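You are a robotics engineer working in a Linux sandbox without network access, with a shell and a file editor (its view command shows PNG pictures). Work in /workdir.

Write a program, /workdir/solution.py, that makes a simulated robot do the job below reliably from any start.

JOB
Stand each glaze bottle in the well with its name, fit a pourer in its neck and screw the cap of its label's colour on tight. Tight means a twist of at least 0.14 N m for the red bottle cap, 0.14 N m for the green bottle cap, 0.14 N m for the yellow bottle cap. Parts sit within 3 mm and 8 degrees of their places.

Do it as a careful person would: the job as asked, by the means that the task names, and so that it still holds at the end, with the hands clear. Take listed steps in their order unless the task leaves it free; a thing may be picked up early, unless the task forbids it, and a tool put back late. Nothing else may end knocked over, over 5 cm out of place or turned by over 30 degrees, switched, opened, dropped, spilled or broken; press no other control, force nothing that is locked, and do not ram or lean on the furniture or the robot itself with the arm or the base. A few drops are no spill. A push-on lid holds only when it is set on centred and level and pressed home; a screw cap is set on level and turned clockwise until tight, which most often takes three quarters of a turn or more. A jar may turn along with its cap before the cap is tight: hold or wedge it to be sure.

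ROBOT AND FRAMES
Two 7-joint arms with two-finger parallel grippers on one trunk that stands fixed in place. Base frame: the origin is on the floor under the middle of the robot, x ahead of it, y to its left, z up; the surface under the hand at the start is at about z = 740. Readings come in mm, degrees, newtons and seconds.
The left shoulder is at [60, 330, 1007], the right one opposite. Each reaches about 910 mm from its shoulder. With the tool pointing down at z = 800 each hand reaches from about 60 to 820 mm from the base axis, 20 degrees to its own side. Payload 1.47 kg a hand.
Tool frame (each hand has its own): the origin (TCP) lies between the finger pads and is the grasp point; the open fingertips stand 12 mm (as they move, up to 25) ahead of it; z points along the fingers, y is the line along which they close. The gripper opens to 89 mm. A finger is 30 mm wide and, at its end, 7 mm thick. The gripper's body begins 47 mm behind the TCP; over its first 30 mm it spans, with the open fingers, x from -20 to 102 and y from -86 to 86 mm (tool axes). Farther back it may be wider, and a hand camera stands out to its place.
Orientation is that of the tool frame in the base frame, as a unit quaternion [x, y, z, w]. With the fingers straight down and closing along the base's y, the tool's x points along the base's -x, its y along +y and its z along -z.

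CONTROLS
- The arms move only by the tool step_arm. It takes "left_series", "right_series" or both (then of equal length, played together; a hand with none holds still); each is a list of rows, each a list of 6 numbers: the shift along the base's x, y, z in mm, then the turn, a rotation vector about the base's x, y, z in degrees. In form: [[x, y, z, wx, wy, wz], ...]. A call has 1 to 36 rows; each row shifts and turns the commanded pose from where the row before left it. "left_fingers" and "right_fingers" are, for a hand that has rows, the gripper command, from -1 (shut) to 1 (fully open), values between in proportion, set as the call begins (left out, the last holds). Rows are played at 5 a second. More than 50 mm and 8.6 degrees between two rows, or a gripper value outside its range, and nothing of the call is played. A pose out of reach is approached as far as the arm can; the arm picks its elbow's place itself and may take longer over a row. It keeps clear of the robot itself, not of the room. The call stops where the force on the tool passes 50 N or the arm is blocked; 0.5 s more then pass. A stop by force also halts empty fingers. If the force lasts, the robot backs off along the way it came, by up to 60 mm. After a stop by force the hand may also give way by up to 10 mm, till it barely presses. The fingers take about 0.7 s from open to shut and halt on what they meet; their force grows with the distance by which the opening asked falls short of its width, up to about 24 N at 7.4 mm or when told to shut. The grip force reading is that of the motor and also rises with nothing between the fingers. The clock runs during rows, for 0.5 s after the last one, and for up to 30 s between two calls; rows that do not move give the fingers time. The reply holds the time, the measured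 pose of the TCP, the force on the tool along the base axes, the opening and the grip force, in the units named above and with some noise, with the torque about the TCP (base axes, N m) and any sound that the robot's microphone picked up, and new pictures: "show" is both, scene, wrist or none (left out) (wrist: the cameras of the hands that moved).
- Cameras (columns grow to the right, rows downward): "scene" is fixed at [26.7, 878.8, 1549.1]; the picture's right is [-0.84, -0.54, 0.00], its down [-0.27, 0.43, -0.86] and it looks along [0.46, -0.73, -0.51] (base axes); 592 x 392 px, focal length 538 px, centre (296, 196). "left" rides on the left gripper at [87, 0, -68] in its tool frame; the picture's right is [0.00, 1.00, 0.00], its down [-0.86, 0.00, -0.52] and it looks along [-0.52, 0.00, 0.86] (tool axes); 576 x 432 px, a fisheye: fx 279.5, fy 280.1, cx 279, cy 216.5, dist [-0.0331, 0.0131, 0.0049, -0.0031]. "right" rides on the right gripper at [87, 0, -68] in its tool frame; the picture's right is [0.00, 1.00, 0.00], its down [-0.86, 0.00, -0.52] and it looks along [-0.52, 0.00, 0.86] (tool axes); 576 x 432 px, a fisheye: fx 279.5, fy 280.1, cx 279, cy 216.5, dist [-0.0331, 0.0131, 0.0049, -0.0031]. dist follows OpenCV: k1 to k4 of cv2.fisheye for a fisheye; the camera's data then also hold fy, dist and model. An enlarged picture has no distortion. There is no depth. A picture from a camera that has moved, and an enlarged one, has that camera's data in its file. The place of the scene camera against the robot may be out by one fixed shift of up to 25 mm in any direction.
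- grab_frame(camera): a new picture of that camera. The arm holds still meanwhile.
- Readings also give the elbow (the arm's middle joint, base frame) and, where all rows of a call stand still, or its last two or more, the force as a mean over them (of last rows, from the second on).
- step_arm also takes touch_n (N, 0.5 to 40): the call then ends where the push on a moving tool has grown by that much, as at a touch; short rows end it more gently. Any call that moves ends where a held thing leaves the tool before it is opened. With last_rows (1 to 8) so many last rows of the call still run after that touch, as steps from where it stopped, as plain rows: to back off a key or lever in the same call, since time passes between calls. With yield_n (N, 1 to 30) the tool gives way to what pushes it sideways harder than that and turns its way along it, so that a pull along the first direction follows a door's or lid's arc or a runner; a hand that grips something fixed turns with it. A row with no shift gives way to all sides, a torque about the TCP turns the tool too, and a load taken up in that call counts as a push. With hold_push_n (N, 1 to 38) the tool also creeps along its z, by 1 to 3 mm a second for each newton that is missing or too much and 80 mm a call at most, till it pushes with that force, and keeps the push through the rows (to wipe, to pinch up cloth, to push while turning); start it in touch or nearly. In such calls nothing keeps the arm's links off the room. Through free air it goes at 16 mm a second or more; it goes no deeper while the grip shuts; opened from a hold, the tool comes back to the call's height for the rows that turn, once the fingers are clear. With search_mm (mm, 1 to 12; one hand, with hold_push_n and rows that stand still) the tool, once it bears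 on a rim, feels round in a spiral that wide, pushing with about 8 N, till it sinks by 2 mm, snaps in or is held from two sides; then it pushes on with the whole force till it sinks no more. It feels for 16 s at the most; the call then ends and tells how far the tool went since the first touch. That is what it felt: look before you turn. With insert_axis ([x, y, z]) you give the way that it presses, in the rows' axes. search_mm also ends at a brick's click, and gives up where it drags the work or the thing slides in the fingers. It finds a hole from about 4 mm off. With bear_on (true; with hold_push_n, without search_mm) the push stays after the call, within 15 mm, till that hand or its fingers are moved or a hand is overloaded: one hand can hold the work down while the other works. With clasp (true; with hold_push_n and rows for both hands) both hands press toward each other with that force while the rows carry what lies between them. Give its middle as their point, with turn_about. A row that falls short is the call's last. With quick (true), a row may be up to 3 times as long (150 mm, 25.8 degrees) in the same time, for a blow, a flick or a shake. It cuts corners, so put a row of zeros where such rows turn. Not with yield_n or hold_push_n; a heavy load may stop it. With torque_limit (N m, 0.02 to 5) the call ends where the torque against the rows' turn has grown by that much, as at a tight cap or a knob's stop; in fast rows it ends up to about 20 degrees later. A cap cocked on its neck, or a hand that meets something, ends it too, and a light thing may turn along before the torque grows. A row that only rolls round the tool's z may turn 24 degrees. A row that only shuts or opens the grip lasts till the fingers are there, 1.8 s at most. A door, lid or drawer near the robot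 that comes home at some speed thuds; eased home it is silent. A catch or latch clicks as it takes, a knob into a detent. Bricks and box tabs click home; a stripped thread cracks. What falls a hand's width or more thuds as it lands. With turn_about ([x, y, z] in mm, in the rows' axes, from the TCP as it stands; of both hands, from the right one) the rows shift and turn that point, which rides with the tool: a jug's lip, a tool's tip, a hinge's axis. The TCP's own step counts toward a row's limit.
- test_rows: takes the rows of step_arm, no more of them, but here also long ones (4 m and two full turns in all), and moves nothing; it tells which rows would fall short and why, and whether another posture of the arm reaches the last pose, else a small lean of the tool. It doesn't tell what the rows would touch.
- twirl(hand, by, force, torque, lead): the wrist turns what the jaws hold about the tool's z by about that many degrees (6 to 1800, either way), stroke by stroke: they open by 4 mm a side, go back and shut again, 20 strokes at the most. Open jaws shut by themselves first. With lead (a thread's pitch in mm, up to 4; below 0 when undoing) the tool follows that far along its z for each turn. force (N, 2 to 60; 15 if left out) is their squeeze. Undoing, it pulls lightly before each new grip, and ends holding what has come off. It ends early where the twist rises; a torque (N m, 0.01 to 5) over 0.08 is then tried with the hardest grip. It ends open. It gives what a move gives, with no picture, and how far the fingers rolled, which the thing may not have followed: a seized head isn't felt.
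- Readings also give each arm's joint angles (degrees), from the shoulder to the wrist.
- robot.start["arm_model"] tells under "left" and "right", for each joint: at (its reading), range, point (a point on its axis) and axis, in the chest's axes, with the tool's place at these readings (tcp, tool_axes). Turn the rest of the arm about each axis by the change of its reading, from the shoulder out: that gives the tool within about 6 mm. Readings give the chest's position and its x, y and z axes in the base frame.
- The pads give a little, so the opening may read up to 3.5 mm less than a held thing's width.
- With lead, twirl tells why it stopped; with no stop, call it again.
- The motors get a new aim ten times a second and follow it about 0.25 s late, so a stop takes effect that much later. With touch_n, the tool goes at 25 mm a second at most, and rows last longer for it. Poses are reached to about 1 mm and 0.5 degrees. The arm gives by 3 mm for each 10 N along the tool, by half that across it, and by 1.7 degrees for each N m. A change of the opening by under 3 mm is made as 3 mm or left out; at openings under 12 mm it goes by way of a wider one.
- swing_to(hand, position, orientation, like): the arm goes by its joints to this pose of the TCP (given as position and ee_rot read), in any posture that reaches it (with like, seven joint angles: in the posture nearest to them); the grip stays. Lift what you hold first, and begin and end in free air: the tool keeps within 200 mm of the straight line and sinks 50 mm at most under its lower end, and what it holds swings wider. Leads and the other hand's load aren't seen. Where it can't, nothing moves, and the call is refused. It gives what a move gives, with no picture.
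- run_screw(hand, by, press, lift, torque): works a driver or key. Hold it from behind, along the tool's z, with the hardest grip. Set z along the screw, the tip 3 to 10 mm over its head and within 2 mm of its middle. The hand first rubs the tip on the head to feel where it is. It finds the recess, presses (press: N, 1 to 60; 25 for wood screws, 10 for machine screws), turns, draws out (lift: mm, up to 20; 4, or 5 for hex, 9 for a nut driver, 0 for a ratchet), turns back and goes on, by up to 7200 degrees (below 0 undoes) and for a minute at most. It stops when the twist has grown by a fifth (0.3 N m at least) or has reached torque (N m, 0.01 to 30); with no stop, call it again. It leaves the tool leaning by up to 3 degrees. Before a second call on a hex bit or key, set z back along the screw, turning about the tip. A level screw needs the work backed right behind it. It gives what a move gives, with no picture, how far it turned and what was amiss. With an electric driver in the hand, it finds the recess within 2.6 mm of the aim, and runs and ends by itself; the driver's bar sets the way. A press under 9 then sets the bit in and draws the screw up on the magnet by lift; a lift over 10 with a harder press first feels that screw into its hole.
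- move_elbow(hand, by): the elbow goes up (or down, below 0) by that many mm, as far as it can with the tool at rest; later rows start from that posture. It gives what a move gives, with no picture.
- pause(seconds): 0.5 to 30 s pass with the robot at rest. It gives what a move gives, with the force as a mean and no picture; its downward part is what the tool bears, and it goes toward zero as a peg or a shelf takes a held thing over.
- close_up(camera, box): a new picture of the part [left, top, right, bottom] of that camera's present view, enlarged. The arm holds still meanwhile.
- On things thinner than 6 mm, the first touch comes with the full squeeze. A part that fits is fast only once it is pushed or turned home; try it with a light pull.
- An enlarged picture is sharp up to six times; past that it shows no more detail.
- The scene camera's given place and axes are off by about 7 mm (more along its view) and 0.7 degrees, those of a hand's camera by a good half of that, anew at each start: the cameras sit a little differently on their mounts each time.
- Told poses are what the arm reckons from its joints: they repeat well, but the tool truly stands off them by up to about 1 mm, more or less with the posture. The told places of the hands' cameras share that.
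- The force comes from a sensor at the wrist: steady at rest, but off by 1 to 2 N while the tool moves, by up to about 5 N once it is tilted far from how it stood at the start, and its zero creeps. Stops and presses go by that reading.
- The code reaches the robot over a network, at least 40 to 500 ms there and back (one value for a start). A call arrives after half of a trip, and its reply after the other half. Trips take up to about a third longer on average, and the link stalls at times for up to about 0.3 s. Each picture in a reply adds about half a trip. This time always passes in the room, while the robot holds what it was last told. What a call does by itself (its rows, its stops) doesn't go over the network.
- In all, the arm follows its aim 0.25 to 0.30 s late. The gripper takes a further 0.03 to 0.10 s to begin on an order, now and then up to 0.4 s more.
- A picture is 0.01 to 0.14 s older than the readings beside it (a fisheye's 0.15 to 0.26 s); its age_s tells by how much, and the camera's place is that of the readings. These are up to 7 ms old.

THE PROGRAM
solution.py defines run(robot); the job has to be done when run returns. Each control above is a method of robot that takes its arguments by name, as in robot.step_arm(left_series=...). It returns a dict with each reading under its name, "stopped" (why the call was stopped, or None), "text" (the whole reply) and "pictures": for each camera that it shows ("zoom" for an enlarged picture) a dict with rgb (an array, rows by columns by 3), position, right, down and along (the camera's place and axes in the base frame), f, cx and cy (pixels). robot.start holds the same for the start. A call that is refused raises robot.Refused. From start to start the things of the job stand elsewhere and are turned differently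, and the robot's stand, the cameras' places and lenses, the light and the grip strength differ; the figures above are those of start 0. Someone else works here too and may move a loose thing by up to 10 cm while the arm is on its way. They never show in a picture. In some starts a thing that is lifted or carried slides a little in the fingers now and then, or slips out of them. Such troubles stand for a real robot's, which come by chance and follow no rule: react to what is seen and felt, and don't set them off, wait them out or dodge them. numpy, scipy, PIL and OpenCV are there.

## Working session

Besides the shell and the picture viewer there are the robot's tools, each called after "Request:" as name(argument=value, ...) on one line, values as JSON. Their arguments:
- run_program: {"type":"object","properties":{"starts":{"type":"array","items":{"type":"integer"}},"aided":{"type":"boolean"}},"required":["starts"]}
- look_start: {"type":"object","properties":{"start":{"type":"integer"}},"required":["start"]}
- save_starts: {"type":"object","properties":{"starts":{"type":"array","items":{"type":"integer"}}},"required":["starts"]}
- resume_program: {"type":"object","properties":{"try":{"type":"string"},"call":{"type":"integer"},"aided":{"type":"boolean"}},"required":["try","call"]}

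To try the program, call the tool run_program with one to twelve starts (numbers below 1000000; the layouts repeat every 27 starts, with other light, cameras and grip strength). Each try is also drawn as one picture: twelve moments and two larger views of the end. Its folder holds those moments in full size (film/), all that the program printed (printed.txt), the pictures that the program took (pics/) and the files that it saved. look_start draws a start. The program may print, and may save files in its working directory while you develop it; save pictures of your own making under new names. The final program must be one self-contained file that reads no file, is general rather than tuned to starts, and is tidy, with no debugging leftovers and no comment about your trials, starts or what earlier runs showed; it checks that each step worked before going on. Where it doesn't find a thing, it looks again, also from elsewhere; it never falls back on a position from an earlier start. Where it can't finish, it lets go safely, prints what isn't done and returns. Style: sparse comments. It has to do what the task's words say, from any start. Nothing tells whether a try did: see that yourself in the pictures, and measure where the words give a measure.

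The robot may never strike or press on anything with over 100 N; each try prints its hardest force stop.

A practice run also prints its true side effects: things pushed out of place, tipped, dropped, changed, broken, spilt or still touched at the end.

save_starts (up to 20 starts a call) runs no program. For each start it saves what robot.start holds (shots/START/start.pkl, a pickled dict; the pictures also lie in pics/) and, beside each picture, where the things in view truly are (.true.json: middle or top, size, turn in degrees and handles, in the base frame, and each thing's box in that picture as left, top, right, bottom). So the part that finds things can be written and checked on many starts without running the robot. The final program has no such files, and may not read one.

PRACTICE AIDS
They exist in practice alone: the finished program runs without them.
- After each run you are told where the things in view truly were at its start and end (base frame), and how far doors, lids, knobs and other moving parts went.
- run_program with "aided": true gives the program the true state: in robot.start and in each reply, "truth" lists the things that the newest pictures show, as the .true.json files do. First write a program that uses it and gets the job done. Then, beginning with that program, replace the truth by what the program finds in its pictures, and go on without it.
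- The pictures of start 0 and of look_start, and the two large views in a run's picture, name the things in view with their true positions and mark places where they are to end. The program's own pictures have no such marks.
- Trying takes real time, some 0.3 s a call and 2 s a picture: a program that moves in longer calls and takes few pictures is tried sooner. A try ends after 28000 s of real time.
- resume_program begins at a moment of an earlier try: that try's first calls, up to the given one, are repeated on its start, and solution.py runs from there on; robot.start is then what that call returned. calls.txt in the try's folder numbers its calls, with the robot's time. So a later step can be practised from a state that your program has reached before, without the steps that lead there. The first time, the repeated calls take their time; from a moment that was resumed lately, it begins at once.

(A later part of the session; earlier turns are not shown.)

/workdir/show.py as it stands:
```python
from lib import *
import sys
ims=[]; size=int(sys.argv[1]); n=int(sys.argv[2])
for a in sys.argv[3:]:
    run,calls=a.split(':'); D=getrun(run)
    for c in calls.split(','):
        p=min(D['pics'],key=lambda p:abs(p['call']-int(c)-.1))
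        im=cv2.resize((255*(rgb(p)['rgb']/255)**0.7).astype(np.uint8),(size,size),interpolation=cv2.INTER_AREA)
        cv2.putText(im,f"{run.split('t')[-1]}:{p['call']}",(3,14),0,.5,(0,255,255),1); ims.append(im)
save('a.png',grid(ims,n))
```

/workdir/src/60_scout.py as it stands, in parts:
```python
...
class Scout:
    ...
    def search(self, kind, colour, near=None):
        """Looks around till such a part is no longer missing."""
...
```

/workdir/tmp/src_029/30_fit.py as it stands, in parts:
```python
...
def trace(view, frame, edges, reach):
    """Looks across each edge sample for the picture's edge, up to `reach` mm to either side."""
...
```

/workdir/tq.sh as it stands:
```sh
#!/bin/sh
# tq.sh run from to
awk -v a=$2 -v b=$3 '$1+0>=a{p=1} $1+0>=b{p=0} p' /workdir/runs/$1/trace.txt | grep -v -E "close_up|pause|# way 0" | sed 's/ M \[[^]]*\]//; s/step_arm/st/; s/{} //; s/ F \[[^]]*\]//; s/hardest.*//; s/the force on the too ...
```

Request:
run_program(starts=[2,5,8,26,20,207,9,13], aided=true)

```text
start 2: the program ran to its end; ended at 1436 s after 775 calls; force stops 0; side effects: none; picture: runs/030_start2/film.png
truly, at the start (base frame, mm): cherry glaze bottle middle [779.0, 61.0, 804.0], turned -122.0 degrees; white pourer middle [795.0, -503.0, 752.0], turned 20.0 degrees; apple glaze bottle middle [621.0, 26.0, 804.0], turned -85.0 degrees; white pourer middle [748.0, -481.0, 752.0], turned -135.0 degrees; chilli glaze bottle middle [631.0, 117.0, 804.0], turned 63.0 degrees; white pourer middle [726.0, -167.0, 752.0], turned 150.0 degrees; red bottle cap middle [614.0, -368.0, 757.0], turned 106.0 degrees; green bottle cap middle [694.0, -355.0, 757.0], turned 89.0 degrees; yellow bottle cap middle [652.0, -95.0, 757.0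], turned 88.0 degrees; ripe cherry middle [583.0, 288.0, 754.0], turned -115.0 degrees; ripe cherry middle [583.0, 341.0, 754.0], turned 178.0 degrees; bottling leaflet middle [874.0, -208.0, 873.0], turned -94.0 degrees; ripe cherry middle [637.0, 290.0, 754.0], turned 44.0 degrees; shallow cherry dish middle [610.0, 340.0, 746.0], turned -90.0 degrees; ripe cherry middle [637.0, 339.0, 754.0], turned -23.0 degrees; ripe cherry middle [584.0, 393.0, 754.0], turned 111.0 degrees
truly, at the end (base frame, mm): cherry glaze bottle middle [576.0, -85.0, 816.0], turned -180.0 degrees; white pourer middle [575.0, -165.0, 883.0], turned -39.0 degrees; apple glaze bottle middle [575.0, -164.0, 816.0], turned 1.0 degrees; white pourer middle [895.0, -410.0, 754.0], turned 87.0 degrees; chilli glaze bottle middle [575.0, -244.0, 816.0], turned 1.0 degrees; white pourer middle [576.0, -244.0, 883.0], turned 119.0 degrees; red bottle cap middle [614.0, -368.0, 757.0], turned 106.0 degrees; green bottle cap middle [575.0, -164.0, 883.0], turned -55.0 degrees; yellow bottle cap middle [575.0, -244.0, 883.0], turned 59.0 degrees; ripe cherry middle [583.0, 288.0, 754.0], turned -115.0 degrees; ripe cherry middle [583.0, 341.0, 754.0], turned 178.0 degrees; ripe cherry middle [584.0, 393.0, 754.0], turned 111.0 degrees; shallow cherry dish middle [610.0, 340.0, 746.0], turned -90.0 degrees; ripe cherry middle [637.0, 290.0, 754.0], turned 44.0 degrees; ripe cherry middle [637.0, 339.0, 754.0], turned -23.0 degrees; ripe cherry middle [636.0, 390.0, 754.0], turned -90.0 degrees
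drop red bottle [779.  61. 826.] 152
cherry: the red bottle left the fingers
drop white pourer [ 748. -480.  920.] 242
apple: the white pourer left the fingers
cherry: no white pourer is in sight
cherry: no white pourer is in sight
cherry: no white pourer is in sight
cherry: no white pourer is in sight
cherry: no white pourer is in sight
cherry: no white pourer is in sight
cherry: no white pourer is in sight
drop green cap [ 682. -344.  924.] 717
apple: the green cap left the fingers
Not done for the cherry bottle: fit its pourer, screw its cap on.

start 5: the program ran to its end; ended at 1811 s after 1254 calls; force stops 0; side effects: cs cherry2 was pushed out of place; picture: runs/030_start5/film.png
truly, at the start (base frame, mm): cherry glaze bottle middle [608.0, 86.0, 804.0], turned 70.0 degrees; white pourer middle [422.0, -220.0, 752.0], turned -78.0 degrees; apple glaze bottle middle [495.0, -13.0, 804.0], turned -36.0 degrees; white pourer middle [688.0, -87.0, 752.0], turned -136.0 degrees; chilli glaze bottle middle [600.0, 215.0, 804.0], turned 150.0 degrees; white pourer middle [612.0, -370.0, 752.0], turned -30.0 degrees; red bottle cap middle [452.0, -360.0, 757.0], turned 78.0 degrees; green bottle cap middle [388.0, -146.0, 757.0], turned 146.0 degrees; yellow bottle cap middle [475.0, -150.0, 757.0], turned -1.0 degrees
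truly, at the end (base frame, mm): cherry glaze bottle middle [575.0, -34.0, 816.0], turned 0.0 degrees; white pourer middle [576.0, -34.0, 883.0], turned -63.0 degrees; apple glaze bottle middle [576.0, -115.0, 816.0], turned 0.0 degrees; white pourer middle [576.0, -114.0, 883.0], turned -136.0 degrees; chilli glaze bottle middle [643.0, 290.0, 772.0], turned 159.0 degrees; white pourer middle [612.0, -370.0, 752.0], turned -30.0 degrees; red bottle cap middle [575.0, -34.0, 883.0], turned 108.0 degrees; green bottle cap middle [200.0, -74.0, 63.0], turned 18.0 degrees; yellow bottle cap middle [475.0, -150.0, 757.0], turned -1.0 degrees; ripe cherry middle [586.0, 337.0, 754.0], turned -114.0 degrees; ripe cherry middle [585.0, 389.0, 754.0], turned 179.0 degrees; ripe cherry middle [586.0, 442.0, 754.0], turned 112.0 degrees; shallow cherry dish middle [612.0, 389.0, 746.0], turned -89.0 degrees; ripe cherry middle [637.0, 393.0, 754.0], turned -16.0 degrees; ripe cherry middle [655.0, 378.0, 755.0], turned -10.0 degrees; ripe cherry middle [637.0, 440.0, 754.0], turned -89.0 degrees
drop yellow bottle [599. 214. 928.] 84
chilli: the yellow bottle left the fingers
chilli: the yellow bottle has turned in the fingers
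chilli: no yellow bottle is in sight
chilli: the yellow bottle is not where it was
chilli: no yellow bottle is in sight
chilli: no yellow bottle is in sight
chilli: no yellow bottle is in sight
chilli: no yellow bottle is in sight
drop green cap [511. -76. 922.] 825
apple: the green cap left the fingers
apple: no green cap is in sight
apple: no green cap is in sight
apple: no green cap is in sight
apple: no green cap is in sight
apple: no green cap is in sight
apple: no green cap is in sight
apple: no green cap is in sight
Not done for the apple bottle: screw its cap on.
Not done for the chilli bottle: stand it in its well, fit its pourer, screw its cap on.

start 8: the program ran to its end; ended at 1478 s after 925 calls; force stops 0; side effects: gb pourer1 on the floor; picture: runs/030_start8/film.png
truly, at the start (base frame, mm): cherry glaze bottle middle [652.0, 33.0, 804.0], turned -153.0 degrees; white pourer middle [881.0, -469.0, 752.0], turned 84.0 degrees; apple glaze bottle middle [772.0, 26.0, 804.0], turned -22.0 degrees; white pourer middle [545.0, -407.0, 752.0], turned 156.0 degrees; chilli glaze bottle middle [452.0, -169.0, 804.0], turned 75.0 degrees; white pourer middle [676.0, -174.0, 752.0], turned -142.0 degrees; red bottle cap middle [719.0, -241.0, 757.0], turned 7.0 degrees; green bottle cap middle [669.0, -119.0, 757.0], turned 174.0 degrees; yellow bottle cap middle [646.0, -472.0, 757.0], turned 134.0 degrees; ripe cherry middle [583.0, 288.0, 754.0], turned -115.0 degrees; ripe cherry middle [637.0, 290.0, 754.0], turned 44.0 degrees; ripe cherry middle [583.0, 341.0, 754.0], turned 178.0 degrees; brass thumb nut middle [723.0, 252.0, 759.0], turned -90.0 degrees; shallow cherry dish middle [610.0, 340.0, 746.0], turned -90.0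 degrees; ripe cherry middle [637.0, 339.0, 754.0], turned -23.0 degrees; ripe cherry middle [584.0, 393.0, 754.0], turned 111.0 degrees
truly, at the end (base frame, mm): cherry glaze bottle middle [576.0, -85.0, 816.0], turned -180.0 degrees; white pourer middle [575.0, -164.0, 883.0], turned -4.0 degrees; apple glaze bottle middle [575.0, -164.0, 816.0], turned -179.0 degrees; white pourer middle [-271.0, -132.0, 12.0], turned -116.0 degrees; chilli glaze bottle middle [575.0, -244.0, 816.0], turned 91.0 degrees; white pourer middle [575.0, -244.0, 883.0], turned -111.0 degrees; red bottle cap middle [719.0, -241.0, 757.0], turned 7.0 degrees; green bottle cap middle [575.0, -164.0, 883.0], turned -4.0 degrees; yellow bottle cap middle [575.0, -244.0, 883.0], turned -133.0 degrees; ripe cherry middle [583.0, 288.0, 754.0], turned -115.0 degrees; ripe cherry middle [583.0, 341.0, 754.0], turned 178.0 degrees; ripe cherry middle [584.0, 393.0, 754.0], turned 111.0 degrees; shallow cherry dish middle [610.0, 340.0, 746.0], turned -90.0 degrees; ripe cherry middle [637.0, 290.0, 754.0], turned 44.0 degrees; ripe cherry middle [637.0, 339.0, 754.0], turned -23.0 degrees; ripe cherry middle [636.0, 390.0, 754.0], turned -90.0 degrees
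drop green bottle [773.  27. 888.] 116
apple: the green bottle left the fingers
drop white pourer [ 518. -169.  920.] 267
cherry: the white pourer left the fingers
cherry: the white pourer is not where it was
cherry: the white pourer is not where it was
cherry: stopped in row 2 (left hand): the force on the tool changed by as much as was asked; the commanded pose now lies on the row's line, as far along as the tool got
cherry: no white pourer is in sight
cherry: no white pourer is in sight
cherry: no white pourer is in sight
cherry: no white pourer is in sight
drop yellow cap [ 581. -379.  925.] 772
chilli: the yellow cap left the fingers
chilli: the right hand has no free way to [ 544. -341.  822.]
Not done for the cherry bottle: fit its pourer, screw its cap on.

start 26: the program ran to its end; ended at 1098 s after 552 calls; force stops 0; side effects: none; picture: runs/030_start26/film.png
truly, at the start (base frame, mm): cherry glaze bottle middle [700.0, -44.0, 804.0], turned 32.0 degrees; white pourer middle [765.0, -194.0, 752.0], turned -19.0 degrees; apple glaze bottle middle [681.0, 92.0, 804.0], turned 40.0 degrees; white pourer middle [560.0, -260.0, 752.0], turned -121.0 degrees; chilli glaze bottle middle [773.0, 176.0, 804.0], turned 101.0 degrees; white pourer middle [570.0, -413.0, 752.0], turned -4.0 degrees; red bottle cap middle [768.0, -340.0, 757.0], turned 102.0 degrees; green bottle cap middle [855.0, -426.0, 757.0], turned 70.0 degrees; yellow bottle cap middle [721.0, -123.0, 757.0], turned 25.0 degrees; ripe cherry middle [583.0, 388.0, 754.0], turned -115.0 degrees; ripe cherry middle [637.0, 390.0, 754.0], turned 44.0 degrees; ripe cherry middle [583.0, 441.0, 754.0], turned 178.0 degrees
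truly, at the end (base frame, mm): cherry glaze bottle middle [575.0, 15.0, 816.0], turned 0.0 degrees; white pourer middle [576.0, -145.0, 883.0], turned -68.0 degrees; apple glaze bottle middle [575.0, -64.0, 816.0], turned 91.0 degrees; white pourer middle [575.0, -64.0, 883.0], turned -90.0 degrees; chilli glaze bottle middle [575.0, -145.0, 816.0], turned 90.0 degrees; white pourer middle [575.0, 16.0, 883.0], turned 26.0 degrees; red bottle cap middle [575.0, 15.0, 883.0], turned 44.0 degrees; green bottle cap middle [575.0, -64.0, 883.0], turned 16.0 degrees; yellow bottle cap middle [575.0, -145.0, 883.0], turned 26.0 degrees; ripe cherry middle [583.0, 388.0, 754.0], turned -115.0 degrees; ripe cherry middle [583.0, 441.0, 754.0], turned 178.0 degrees; ripe cherry middle [637.0, 390.0, 754.0], turned 44.0 degrees; ripe cherry middle [584.0, 493.0, 754.0], turned 111.0 degrees; shallow cherry dish middle [610.0, 440.0, 746.0], turned -90.0 degrees; ripe cherry middle [637.0, 439.0, 754.0], turned -23.0 degrees
drop yellow bottle [757. 176. 889.] 82
chilli: the yellow bottle left the fingers
drop white pourer [608. -84. 919.] 238
cherry: the white pourer left the fingers
drop red cap [ 748. -339.  924.] 425
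cherry: the red cap left the fingers

start 20: the program ran to its end; ended at 1214 s after 738 calls; force stops 0; side effects: none; picture: runs/030_start20/film.png
truly, at the start (base frame, mm): cherry glaze bottle middle [674.0, 123.0, 804.0], turned -164.0 degrees; white pourer middle [916.0, -290.0, 752.0], turned 16.0 degrees; apple glaze bottle middle [627.0, 244.0, 804.0], turned 166.0 degrees; white pourer middle [671.0, -246.0, 752.0], turned 3.0 degrees; chilli glaze bottle middle [758.0, 55.0, 804.0], turned 72.0 degrees; white pourer middle [559.0, -444.0, 752.0], turned -27.0 degrees; red bottle cap middle [683.0, -54.0, 757.0], turned 68.0 degrees; green bottle cap middle [420.0, -210.0, 757.0], turned -87.0 degrees; yellow bottle cap middle [587.0, -278.0, 757.0], turned -117.0 degrees
truly, at the end (base frame, mm): cherry glaze bottle middle [575.0, 16.0, 816.0], turned -89.0 degrees; apple glaze bottle middle [575.0, -64.0, 816.0], turned 2.0 degrees; white pourer middle [575.0, -145.0, 883.0], turned 21.0 degrees; chilli glaze bottle middle [575.0, -145.0, 816.0], turned 92.0 degrees; white pourer middle [575.0, -64.0, 883.0], turned -172.0 degrees; red bottle cap middle [575.0, 16.0, 883.0], turned -21.0 degrees; green bottle cap middle [575.0, -64.0, 883.0], turned 2.0 degrees; yellow bottle cap middle [575.0, -145.0, 883.0], turned 47.0 degrees; ripe cherry middle [583.0, 388.0, 754.0], turned -115.0 degrees; ripe cherry middle [583.0, 441.0, 754.0], turned 178.0 degrees; ripe cherry middle [637.0, 390.0, 754.0], turned 44.0 degrees; ripe cherry middle [584.0, 493.0, 754.0], turned 111.0 degrees; shallow cherry dish middle [610.0, 440.0, 746.0], turned -90.0 degrees; ripe cherry middle [637.0, 439.0, 754.0], turned -23.0 degrees
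drop green bottle [614. 165. 888.] 116
apple: the green bottle left the fingers
apple: the green bottle left the fingers
apple: the white pourer left the fingers
apple: the white pourer left the fingers
drop yellow cap [ 589. -278.  924.] 474
chilli: the yellow cap left the fingers

start 207: the program ran to its end; ended at 1696 s after 1097 calls; force stops 0; side effects: none; picture: runs/030_start207/film.png
truly, at the start (base frame, mm): cherry glaze bottle middle [695.0, 224.0, 804.0], turned -28.0 degrees; white pourer middle [578.0, -385.0, 752.0], turned 94.0 degrees; apple glaze bottle middle [622.0, 67.0, 804.0], turned 174.0 degrees; white pourer middle [640.0, -6.0, 752.0], turned -145.0 degrees; chilli glaze bottle middle [569.0, 290.0, 804.0], turned -54.0 degrees; white pourer middle [686.0, -367.0, 752.0], turned 180.0 degrees; red bottle cap middle [595.0, -225.0, 757.0], turned 59.0 degrees; green bottle cap middle [680.0, -269.0, 757.0], turned 8.0 degrees; yellow bottle cap middle [386.0, -356.0, 757.0], turned -166.0 degrees; ripe cherry middle [533.0, 388.0, 754.0], turned -115.0 degrees; ripe cherry middle [587.0, 390.0, 754.0], turned 44.0 degrees; brass thumb nut middle [673.0, 352.0, 759.0], turned -90.0 degrees; ripe cherry middle [533.0, 441.0, 754.0], turned 178.0 degrees; shallow cherry dish middle [560.0, 440.0, 746.0], turned -90.0 degrees; ripe cherry middle [587.0, 439.0, 754.0], turned -23.0 degrees; coil spring middle [725.0, 352.0, 777.0], turned -90.0 degrees
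truly, at the end (base frame, mm): cherry glaze bottle middle [525.0, 16.0, 816.0], turned -89.0 degrees; white pourer middle [468.0, -205.0, 752.0], turned -56.0 degrees; apple glaze bottle middle [525.0, -65.0, 816.0], turned 180.0 degrees; white pourer middle [525.0, -66.0, 883.0], turned -161.0 degrees; chilli glaze bottle middle [428.0, 28.0, 763.0], turned 8.0 degrees; white pourer middle [526.0, 16.0, 883.0], turned 168.0 degrees; red bottle cap middle [525.0, 16.0, 883.0], turned -39.0 degrees; green bottle cap middle [525.0, -65.0, 883.0], turned 24.0 degrees; yellow bottle cap middle [386.0, -356.0, 757.0], turned -166.0 degrees; ripe cherry middle [533.0, 388.0, 754.0], turned -115.0 degrees; ripe cherry middle [533.0, 441.0, 754.0], turned 178.0 degrees; ripe cherry middle [587.0, 390.0, 754.0], turned 44.0 degrees; ripe cherry middle [534.0, 493.0, 754.0], turned 111.0 degrees; shallow cherry dish middle [560.0, 440.0, 746.0], turned -90.0 degrees; ripe cherry middle [587.0, 439.0, 754.0], turned -23.0 degrees; ripe cherry middle [585.0, 490.0, 754.0], turned -90.0 degrees
drop yellow bottle [542.  22. 887.] 87
chilli: the yellow bottle left the fingers
chilli: no yellow bottle is in sight
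chilli: no yellow bottle is in sight
chilli: no yellow bottle is in sight
chilli: no yellow bottle is in sight
chilli: no yellow bottle is in sight
chilli: no yellow bottle is in sight
chilli: no yellow bottle is in sight
drop white pourer [ 553. -234.  920.] 707
cherry: the white pourer left the fingers
drop red cap [ 598. -225.  924.] 820
cherry: the red cap left the fingers
cherry: the red cap is not where it was
cherry: stopped in row 2 (right hand): the force on the tool changed by as much as was asked; the commanded pose now lies on the row's line, as far along as the tool got
Not done for the chilli bottle: stand it in its well, fit its pourer, screw its cap on.

start 9: the program ran to its end; ended at 1260 s after 607 calls; force stops 0; side effects: none; picture: runs/030_start9/film.png
truly, at the start (base frame, mm): cherry glaze bottle middle [501.0, 160.0, 804.0], turned -178.0 degrees; white pourer middle [688.0, -451.0, 752.0], turned 78.0 degrees; apple glaze bottle middle [694.0, -24.0, 804.0], turned -117.0 degrees; white pourer middle [750.0, -155.0, 752.0], turned -71.0 degrees; chilli glaze bottle middle [667.0, 192.0, 804.0], turned -95.0 degrees; white pourer middle [543.0, -376.0, 752.0], turned -61.0 degrees; red bottle cap middle [516.0, -255.0, 757.0], turned 154.0 degrees; green bottle cap middle [681.0, -173.0, 757.0], turned 17.0 degrees; yellow bottle cap middle [701.0, -357.0, 757.0], turned -178.0 degrees; bottling leaflet middle [921.0, -150.0, 873.0], turned -91.0 degrees
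truly, at the end (base frame, mm): cherry glaze bottle middle [575.0, -34.0, 816.0], turned -178.0 degrees; white pourer middle [576.0, -195.0, 883.0], turned 32.0 degrees; apple glaze bottle middle [575.0, -115.0, 816.0], turned 2.0 degrees; chilli glaze bottle middle [575.0, -195.0, 816.0], turned -89.0 degrees; white pourer middle [575.0, -35.0, 883.0], turned -59.0 degrees; red bottle cap middle [575.0, -34.0, 883.0], turned -72.0 degrees; green bottle cap middle [575.0, -115.0, 883.0], turned -164.0 degrees; yellow bottle cap middle [575.0, -195.0, 883.0], turned 130.0 degrees; ripe cherry middle [583.0, 338.0, 754.0], turned -115.0 degrees; ripe cherry middle [583.0, 391.0, 754.0], turned 178.0 degrees; ripe cherry middle [584.0, 443.0, 754.0], turned 111.0 degrees; shallow cherry dish middle [610.0, 390.0, 746.0], turned -90.0 degrees; ripe cherry middle [637.0, 340.0, 754.0], turned 44.0 degrees; ripe cherry middle [637.0, 389.0, 754.0], turned -23.0 degrees; ripe cherry middle [635.0, 440.0, 754.0], turned -90.0 degrees
drop green bottle [658. -53. 890.] 124
apple: the green bottle left the fingers
apple: the green bottle left the fingers
drop white pourer [ 723. -162.  919.] 245
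chilli: the white pourer left the fingers
drop yellow cap [ 611. -288.  925.] 501
chilli: the yellow cap left the fingers

start 13: the program ran to its end; ended at 869 s after 413 calls; force stops 0; side effects: none; picture: runs/030_start13/film.png
truly, at the start (base frame, mm): cherry glaze bottle middle [412.0, 72.0, 804.0], turned -92.0 degrees; white pourer middle [777.0, -506.0, 752.0], turned 145.0 degrees; apple glaze bottle middle [618.0, 30.0, 804.0], turned 50.0 degrees; white pourer middle [616.0, -454.0, 752.0], turned 162.0 degrees; chilli glaze bottle middle [611.0, 177.0, 804.0], turned -36.0 degrees; white pourer middle [503.0, -388.0, 752.0], turned 180.0 degrees; red bottle cap middle [655.0, -361.0, 757.0], turned 52.0 degrees; green bottle cap middle [391.0, -202.0, 757.0], turned -7.0 degrees; yellow bottle cap middle [662.0, -174.0, 757.0], turned -157.0 degrees; ripe cherry middle [533.0, 288.0, 754.0], turned -115.0 degrees; ripe cherry middle [587.0, 290.0, 754.0], turned 44.0 degrees; ripe cherry middle [533.0, 341.0, 754.0], turned 178.0 degrees; shallow cherry dish middle [560.0, 340.0, 746.0], turned -90.0 degrees; ripe cherry middle [587.0, 339.0, 754.0], turned -23.0 degrees; brass thumb nut middle [673.0, 252.0, 759.0], turned -90.0 degrees; ripe cherry middle [534.0, 393.0, 754.0], turned 111.0 degrees
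truly, at the end (base frame, mm): cherry glaze bottle middle [525.0, -85.0, 816.0], turned -180.0 degrees; white pourer middle [525.0, -245.0, 883.0], turned 40.0 degrees; apple glaze bottle middle [525.0, -165.0, 816.0], turned 1.0 degrees; white pourer middle [332.0, -571.0, 752.0], turned -154.0 degrees; chilli glaze bottle middle [525.0, -245.0, 816.0], turned 1.0 degrees; white pourer middle [524.0, -165.0, 883.0], turned -149.0 degrees; red bottle cap middle [655.0, -361.0, 757.0], turned 52.0 degrees; green bottle cap middle [525.0, -165.0, 883.0], turned -100.0 degrees; yellow bottle cap middle [525.0, -245.0, 883.0], turned 9.0 degrees; ripe cherry middle [533.0, 288.0, 754.0], turned -115.0 degrees; ripe cherry middle [533.0, 341.0, 754.0], turned 178.0 degrees; ripe cherry middle [534.0, 393.0, 754.0], turned 111.0 degrees; shallow cherry dish middle [560.0, 340.0, 746.0], turned -90.0 degrees; ripe cherry middle [587.0, 290.0, 754.0], turned 44.0 degrees; ripe cherry middle [587.0, 339.0, 754.0], turned -23.0 degrees; ripe cherry middle [586.0, 390.0, 754.0], turned -90.0 degrees
drop yellow bottle [590. 155. 889.] 83
chilli: the yellow bottle left the fingers
drop white pourer [ 554. -313.  920.] 247
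cherry: the white pourer left the fingers
cherry: no hand can take the white pourer to its place
cherry: no hand can take the white pourer to its place
cherry: no hand can take the white pourer to its place
cherry: no hand can take the white pourer to its place
cherry: no hand can take the white pourer to its place
cherry: no hand can take the white pourer to its place
cherry: no hand can take the white pourer to its place
drop green cap [ 428. -191.  923.] 303
apple: the green cap left the fingers
Not done for the cherry bottle: fit its pourer, screw its cap on.
```

```bash
cd /workdir && ./tq.sh 030_start207 86 400 | grep -E "confirm|SETBACK|STEP|DROP" | head -24 | cut -c1-90; echo; ./tq.sh 030_start8 267 420 | grep -E "confirm|SETBACK|DROP|grasp|RELAY|locate|TOUCH|heard" | head -50 | cut -c1-110
```

```text
 # DROP
 # SETBACK the yellow bottle left the fingers
 # STEP stand it in its well green
 # confirm green bottle [621.82 66.26 804.33] -6 lean 0 0.98
 # confirm white pourer [640.75 -6.51 751.76] 0 lean 0 0.86
 # confirm yellow bottle [573.78 81.11 763.04] -132 lean 90 0.17
 # confirm white pourer [449.78 -22.82 752. ] 0 lean 0 0.21
 # confirm yellow bottle [ 500.64 -224.84 762.97] 28 lean 90 0.04
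 # confirm yellow cap [ 489.87 -198.32 757.5 ] 0 lean 0 0.11
 # confirm yellow bottle [ 509.98 -225.02 763.03] -1 lean 90 0.05
 # confirm yellow bottle [ 460.97 -115.86 763.05] -167 lean 90 0.06
 # confirm yellow bottle [435.72 -24.94 763.07] 157 lean 90 0.11
 # confirm yellow bottle [435.58 47.5 763.01] 126 lean 90 0.12
 # confirm yellow cap [ 472.86 -111.34 757.58] 0 lean 0 0.06
 # confirm yellow bottle [494.92 88.78 762.96] -88 lean 90 0.08
 # confirm white pourer [518.69 366.88 752.07] 0 lean 0 0.16
 # confirm yellow bottle [661.49 329.28 763.01] 126 lean 90 0.06
 # confirm yellow bottle [507.7 88.69 762.98] -158 lean 90 0.06
 # confirm yellow cap [671.75 346.19 757.46] 0 lean 0 0.15
 # confirm white pourer [522.42 366.77 752.1 ] 0 lean 0 0.23
 # confirm white pourer [602.47 367.24 752.03] 0 lean 0 0.17
 # confirm yellow bottle [682.66 324.13 762.99] -180 lean 90 0.07
 # confirm yellow cap [681.65 344.46 757.49] 0 lean 0 0.12
 # confirm white pourer [721.51 373.38 752.08] 0 lean 0 0.41

 # DROP
268 st r {'right_fingers': -0.45168539325842705} 353.8 [518.0, -169.5, 958.6] w 24.4 q [19, 3, 1, 114, 0, 62, 
269 st r {'right_fingers': -1.0} 355.0 [518.0, -169.5, 958.6] w 0.0 q [19, 3, 1, 114, 0, 62, 10] heard: thud
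 # SETBACK the white pourer left the fingers
 # confirm yellow cap [ 624.88 -275.72 757.65] 0 lean 0 0.27
 # confirm yellow cap [ 635.2 -173.64 757.43] 0 lean 0 0.08
 # confirm white pourer [565.11 266.03 752.07] 68 lean 90 0.36
 # confirm yellow cap [721.97 246.31 757.48] 0 lean 0 0.16
 # confirm white pourer [650.95 267.48 750.81] -168 lean 117 0.32
 # confirm white pourer [570. 262.01 752.46] 93 lean 67 0.4
 # confirm yellow cap [723.2 244.93 757.62] 0 lean 0 0.23
 # grasp white pourer [ 882.16 -470.95] right 38 27 tilt 40 open 34
 # locate white pourer 0.84 [ 881.48 -470.32 740.64] [-0.67 0.63 -0. ]
 # locate white pourer 0.82 [ 881.62 -470.28 740.33] [ 0.14 0.05 -0. ]
 # locate white pourer 0.86 [ 881.7 -470.22 739.98] [ 0.08 0.06 -0. ]
 # locate green bottle 0.97 [ 575.92 -165.43 752.26] [-0.26 -0.28 -0.01]
354 st r {'touch_n': 10} 473.8 [578.1, -159.9, 914.0] w 12.4 q [64, 56, -58, 71, 10, 94, 116] stopped in row 9
 # confirm white pourer [ 217.91 -358.63 752.49] -178 lean 67 0.19
 # confirm white pourer [ 229.29 -361.89 752.49] -85 lean 67 0.27
 # confirm white pourer [ 232.03 -124.16 750.8 ] 8 lean 117 0.25
 # confirm yellow cap [716.5 249.46 757.5 ] 0 lean 0 0.15
 # confirm white pourer [655.31 310.37 750.79] -93 lean 117 0.19
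 # confirm white pourer [571.69 267.73 750.81] 180 lean 117 0.35
 # confirm white pourer [654.61 271.23 750.82] -154 lean 117 0.37
 # confirm white pourer [562.15 313.3 750.79] -100 lean 117 0.13
 # confirm yellow cap [720.38 300.42 757.54] 0 lean 0 0.23
 # confirm yellow cap [723.31 247.76 757.45] 0 lean 0 0.15
 # confirm white pourer [774.76 265.44 752.45] 12 lean 67 0.51
 # confirm white pourer [657.06 315.97 752.02] 0 lean 0 0.13
 # confirm white pourer [650.1 267.83 751.96] 0 lean 0 0.18
 # confirm white pourer [568.36 267.08 752.1 ] 0 lean 0 0.24
 # grasp white pourer [763.97 263.22] left 2 4 tilt 70 open 46
 # RELAY [446.99 79.01] 67 67
 # locate white pourer 0.1 [763.38 264.69 747.68] [-0.59 1.47 -6.96]
 # SETBACK the white pourer is not where it was
```

```bash
cd /workdir && grep -H "# confirm" runs/02[4-9]*/trace.txt runs/030*/trace.txt | awk '$NF>=0.47 && $NF<0.72' | sed 's/runs\///; s/\/trace.txt: *# confirm//' | sed -E 's/([0-9]{2,})\.[0-9]*/\1/g' | tr -s ' ' | awk '{k=$1 $3 int(substr($4,2)/20); if(!(k in s)){s[k]=1; print}}' | head -50; grep -B3 -m1 "573.78" runs/030_start207/trace.txt | cut -c1-100;  grep -E "^(8[5-9]|9[0-9]|1[01][0-9]) (close_up|swing)" runs/030_start207/trace.txt | cut -c1-70 | head -20
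```

```text
024_start103 white pourer [ 770 -295] 0 0.71
024_start107 white pourer [ 570 -413 ] 0 0.7
026_start0 white pourer [ 712 -210 751] 0 lean 0 0.7
027_start0 white pourer [ 523 -323 751] 0 lean 0 0.71
027_start7 red cap [379 4.57 758 ] 120 lean 89 0.49
028_start107 white pourer [ 570 -414 751] 0 lean 0 0.67
028_start205 white pourer [678 -86 751] 0 lean 0 0.71
029_start2 white pourer [ 811 -424 751] 0 lean 0 0.63
029_start3 white pourer [ 617 -342 751] 0 lean 0 0.71
029_start3 green cap [ 689 -425 757] 0 lean 0 0.5
030_start207 white pourer [721 373 751 ] 0 lean 0 0.48
030_start207 white pourer [395 -36 751] 0 lean 0 0.49
030_start207 white pourer [ 546 -212 751] -180 lean 180 0.64
030_start207 yellow bottle [428 27 761] 92 lean 88 0.69
030_start26 white pourer [ 570 -412 751] 0 lean 0 0.69
030_start5 yellow bottle [646 292 762] 57 lean 87 0.48
030_start5 white pourer [779 362 751] 0 lean 0 0.5
030_start5 yellow bottle [639 289 762 ] 83 lean 87 0.48
030_start8 green bottle [734 -68 763 ] -78 lean 90 0.66
030_start8 white pourer [774 265 752] 12 lean 67 0.51
030_start8 yellow cap [718 307 757] 0 lean 0 0.55
030_start8 white pourer [786 300 752] 180 lean 67 0.51
030_start8 white pourer [568 265 751] -104 lean 90 0.47
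030_start9 white pourer [ 751 -155 751] 0 lean 0 0.71
97 pause l {} 132.7 [400.3, 144.7, 1039.5] F [0.0, -0.3, 0.1] M [0.03, 0.03, 0.01] w 88.8 q [28, -37
98 close_up {'camera': 'left', 'box': [139, 45, 419, 325]}
99 close_up {'camera': 'left', 'box': [183, 0, 329, 146]}
   # confirm yellow bottle [573.78  81.11 763.04] -132 lean 90 0.17
90 swing_to l {} 123.1 [501.2, 47.4, 1039.7] F [-0.3, -0.8, 0.0] M [0.
93 close_up {'camera': 'left', 'box': [139, 46, 419, 326]}
94 close_up {'camera': 'left', 'box': [138, 80, 264, 206]}
95 close_up {'camera': 'left', 'box': [212, 69, 308, 165]}
96 swing_to l {} 131.5 [400.1, 145.1, 1039.5] F [-0.1, -0.3, -0.3] M [
98 close_up {'camera': 'left', 'box': [139, 45, 419, 325]}
99 close_up {'camera': 'left', 'box': [183, 0, 329, 146]}
100 swing_to l {} 137.2 [358.6, 304.2, 1079.8] F [0.1, -0.3, 0.1] M [0
101 swing_to r {} 139.4 [301.9, -355.6, 1173.7] F [0.1, 0.0, -0.3] M [
102 swing_to r {} 141.8 [403.4, -297.6, 1187.7] F [0.2, 0.1, 0.2] M [0
103 swing_to r {} 145.3 [478.1, -51.2, 1022.6] F [-0.5, -0.2, -0.2] M 
105 close_up {'camera': 'right', 'box': [137, 154, 415, 432]}
106 swing_to r {} 152.2 [490.2, -427.4, 1076.3] F [0.1, 0.3, 0.0] M [-
107 swing_to r {} 154.3 [359.3, -303.6, 1080.1] F [0.0, 0.1, 0.0] M [-
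108 swing_to l {} 156.4 [608.2, 71.5, 1039.2] F [0.4, -0.5, -0.1] M [0
110 close_up {'camera': 'left', 'box': [139, 45, 419, 325]}
111 close_up {'camera': 'left', 'box': [329, 237, 425, 333]}
112 swing_to l {} 160.4 [359.2, 304.7, 1079.8] F [-0.1, -0.1, -0.1] M 
113 swing_to r {} 162.1 [381.5, -351.4, 1032.4] F [0.2, 0.2, -0.2] M [
115 close_up {'camera': 'right', 'box': [158, 72, 436, 350]}
```

```bash
cd /workdir && grep -B1 "confirm yellow bottle \[428" runs/030_start207/trace.txt | cut -c1-100; grep -B1 "confirm green bottle \[734" runs/030_start8/trace.txt | cut -c1-90; grep -B1 "confirm white pourer \[ 546" runs/030_start207/trace.txt | cut -c1-90; python3 show.py 420 3 030_start207:93,98,105
```

```text
932 close_up {'camera': 'right', 'box': [304, 103, 452, 251]}
   # confirm yellow bottle [428.54  27.75 761.79] 92 lean 88 0.69
124 close_up {'camera': 'left', 'box': [293, 107, 443, 257]}
   # confirm green bottle [734.09 -68.37 763.2 ] -78 lean 90 0.66
715 close_up {'camera': 'right', 'box': [215, 101, 311, 197]}
   # confirm white pourer [ 546.98 -212.74  751.93] -180 lean 180 0.64
```

View /workdir/tmp/a.png

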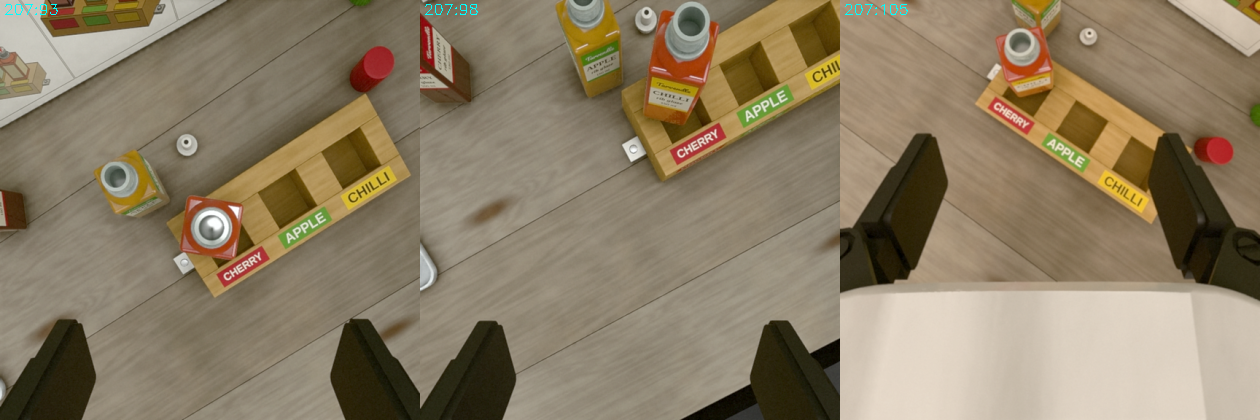

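```bash
cd /workdir && cat > slips.py <<'E'
import glob,re,sys,numpy as np
N=0
for f in sorted(glob.glob('runs/*/trace.txt')):
    if int(f[5:8])<int(sys.argv[1]): continue
    t0=None; drop=False; what=''; path=0
    for l in open(f):
        w=l.split()
        if w[0]=='#':
            if w[1]=='grasp': what=w[3]
            if w[1]=='DROP': drop=True
            continue
        m=re.search(r'\} ([\d.]+) \[([^\]]*)\].* w ([\d.]+)',l)
        if not m: continue
        t=float(m[1]); p=np.array(eval(m[2])); wd=float(m[3])
        if "_fingers': -1.0" in l and wd>5: t0=t; p0=p; drop=False; path=0; N+=1
        elif '_fingers' in l: t0=None
        elif t0:
            path+=np.linalg.norm(p-last)
            if wd<3 or 'left the tool' in l:
                if not drop: print(f[5:-10],what,'t %.1f'%(t-t0),'up %.0f'%(p[2]-p0[2]),'side %.0f'%np.linalg.norm((p-p0)[:2]),'path %.0f'%path,end=' | ')
                t0=None
        last=p
print(N)
E
python3 slips.py 0
```

```text
019_start20 bottle t 1.7 up 85 side 23 path 88 | 019_start22 bottle t 1.7 up 82 side 9 path 82 | 020_start26 bottle t 2.0 up 72 side 1 path 72 | 024_start100 bottle t 1.8 up 60 side 1 path 60 | 024_start100 pourer t 5.2 up 181 side 0 path 181 | 024_start101 bottle t 1.6 up 61 side 1 path 61 | 024_start101 pourer t 77.8 up 112 side 416 path 1610 | 024_start107 bottle t 5.5 up 150 side 0 path 151 | 027_start21 pourer t 9.3 up 151 side 63 path 214 | 027_start22 bottle t 2.1 up 58 side 0 path 58 | 028_start101 bottle t 1.7 up 60 side 0 path 60 | 028_start101 bottle t 1.8 up 60 side 1 path 61 | 028_start107 pourer t 3.0 up 59 side 1 path 60 | 028_start107 pourer t 10.2 up 24 side 0 path 203 | 029_start1 pourer t 8.1 up 60 side 149 path 209 | 029_start1 pourer t 5.0 up 179 side 1 path 179 | 029_start1 pourer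 t 8.6 up 47 side 104 path 176 | 029_start26 pourer t 7.9 up 181 side 85 path 266 | 029_start3 bottle t 4.9 up 149 side 20 path 152 | 029_start3 bottle t 2.1 up 60 side 0 path 60 | 029_start5 bottle t 3.0 up 62 side 0 path 62 | 030_start20 bottle t 2.0 up 60 side 0 path 60 | 030_start20 pourer t 2.7 up 131 side 54 path 149 | 030_start20 pourer t 6.6 up 60 side 42 path 102 | 030_start9 bottle t 2.7 up 60 side 1 path 60 | 889
```

```bash
cd /workdir && ./tq.sh 030_start207 820 1100 | grep -E "confirm red|SETBACK|DROP|grasp|RELAY|locate red cap|row 2.*TOUCH|heard" | head -24 | cut -c1-120; echo; ./tq.sh 030_start5 84 200 | grep -E "confirm yellow b|SETBACK|DROP|grasp y|RELAY|(locate|slide) yellow|heard|fingers': -1" | head -20 | cut -c1-120; echo;  ./tq.sh 030_start8 772 900 | grep -B4 "no free way" | cut -c1-120
```

```text
 # DROP
 # SETBACK the red cap left the fingers
 # confirm red cap [ 584.94 -231.21 756.81] 177 lean 89 0.76
 # confirm red cap [ 585.44 -231.16 756.74] -4 lean 90 0.93
 # grasp red cap [ 567.95 -230.41] right 33 37 tilt 60 open 43.4
 # RELAY [ 505.65 -324.68] 90 0
 # locate red cap 1.0 [ 567.58 -230.3 757.21] [-0.38 0.11 0.15]
 # locate red cap 0.99 [ 567.79 -230.39 757.21] [ 0.21 -0.09 -0.08]
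 # locate red cap 1.0 [ 567.63 -230.37 757.11] [-0.16 0.02 -0.04]
 # confirm red cap [ 505.61 -325.49 757.66] 180 lean 180 1.0
 # grasp red cap [ 505.61 -325.48] left 51 27 tilt 130 open 55.4
 # RELAY [356.47 -40.04] 180 90
 # locate red cap 0.02 [ 501.22 -324.88 775.15] [-4.38 0.61 0.01]
 # SETBACK the red cap is not where it was
 # confirm red cap [ 577.9 -319.55 757.55] 180 lean 180 0.99
 # grasp red cap [ 577.97 -319.52] right 48 44 tilt 120 open 55.4
 # RELAY [356.47 -40.04] 180 90
 # locate red cap 1.0 [ 577.49 -319.04 775.16] [-0.48 0.48 0.28]
 # locate red cap 0.96 [ 577.34 -319.1 775.23] [-0.15 -0.06 0.1 ]
 # locate red cap 1.0 [ 577.42 -319.14 775.15] [ 0.08 -0.04 0.14]
 # confirm red cap [368.94 -25.28 756.8 ] 60 lean 87 1.0
 # grasp red cap [360.3 -40.48] right 19 33 tilt 50 open 55.4
 # RELAY [365.22 -24.88] 87 0
 # locate red cap 0.67 [358.11 -42.25 756.44] [-2.19 -1.77 -0.58]

 # DROP
85 st l {'left_fingers': 0.303370786516854} 122.2 [602.5, 212.2, 1021.2] w 57.8 q [14, 38, 1, 52, -6, 109, -16] heard: t
86 st l {'left_fingers': -1.0} 123.8 [602.5, 212.2, 1021.1] w 0.0 q [14, 38, 1, 52, -6, 109, -16] 
 # SETBACK the yellow bottle left the fingers
 # confirm yellow bottle [600.93 46.13 763.09] 94 lean 90 0.13
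 # confirm yellow bottle [697.03 304.29 763.05] -109 lean 90 0.14
 # confirm yellow bottle [696.1 327.71 763. ] 135 lean 90 0.09
 # confirm yellow bottle [563.99 47.37 762.96] -165 lean 90 0.1
 # confirm yellow bottle [646.35 292.65 762.15] 57 lean 87 0.48
 # confirm yellow bottle [690.23 339.21 763.15] -99 lean 90 0.11
 # confirm yellow bottle [693.51 307.86 762.82] -4 lean 89 0.12
 # confirm yellow bottle [647.32 289.95 762.36] 132 lean 88 0.46
 # confirm yellow bottle [738.45 345.63 763.05] -76 lean 90 0.1
 # confirm yellow bottle [642.17 292.13 761.97] 87 lean 87 0.55
148 st l {'left_fingers': -1.0} 196.4 [494.9, -12.8, 833.8] w 46.0 q [37, 25, 1, 107, 0, 48, 2] 
185 st l {'left_fingers': -1.0} 250.1 [607.2, 86.1, 833.2] w 46.0 q [24, 33, 0, 94, 0, 53, 4] 

780 swing_to r 1122.9 [431.5, -283.9, 1041.1] w 88.8 q [22, -41, -13, 148, -14, 48, 11] 
 # confirm yellow cap [ 568.48 -365.11 757.01] 135 lean 88 1.0
 # grasp yellow cap [ 580.83 -377.49] right 56 42 tilt 60 open 55.4
 # RELAY [395.83 13.87] 88 0
 # SETBACK the right hand has no free way to [ 544. -341. 822.]
```

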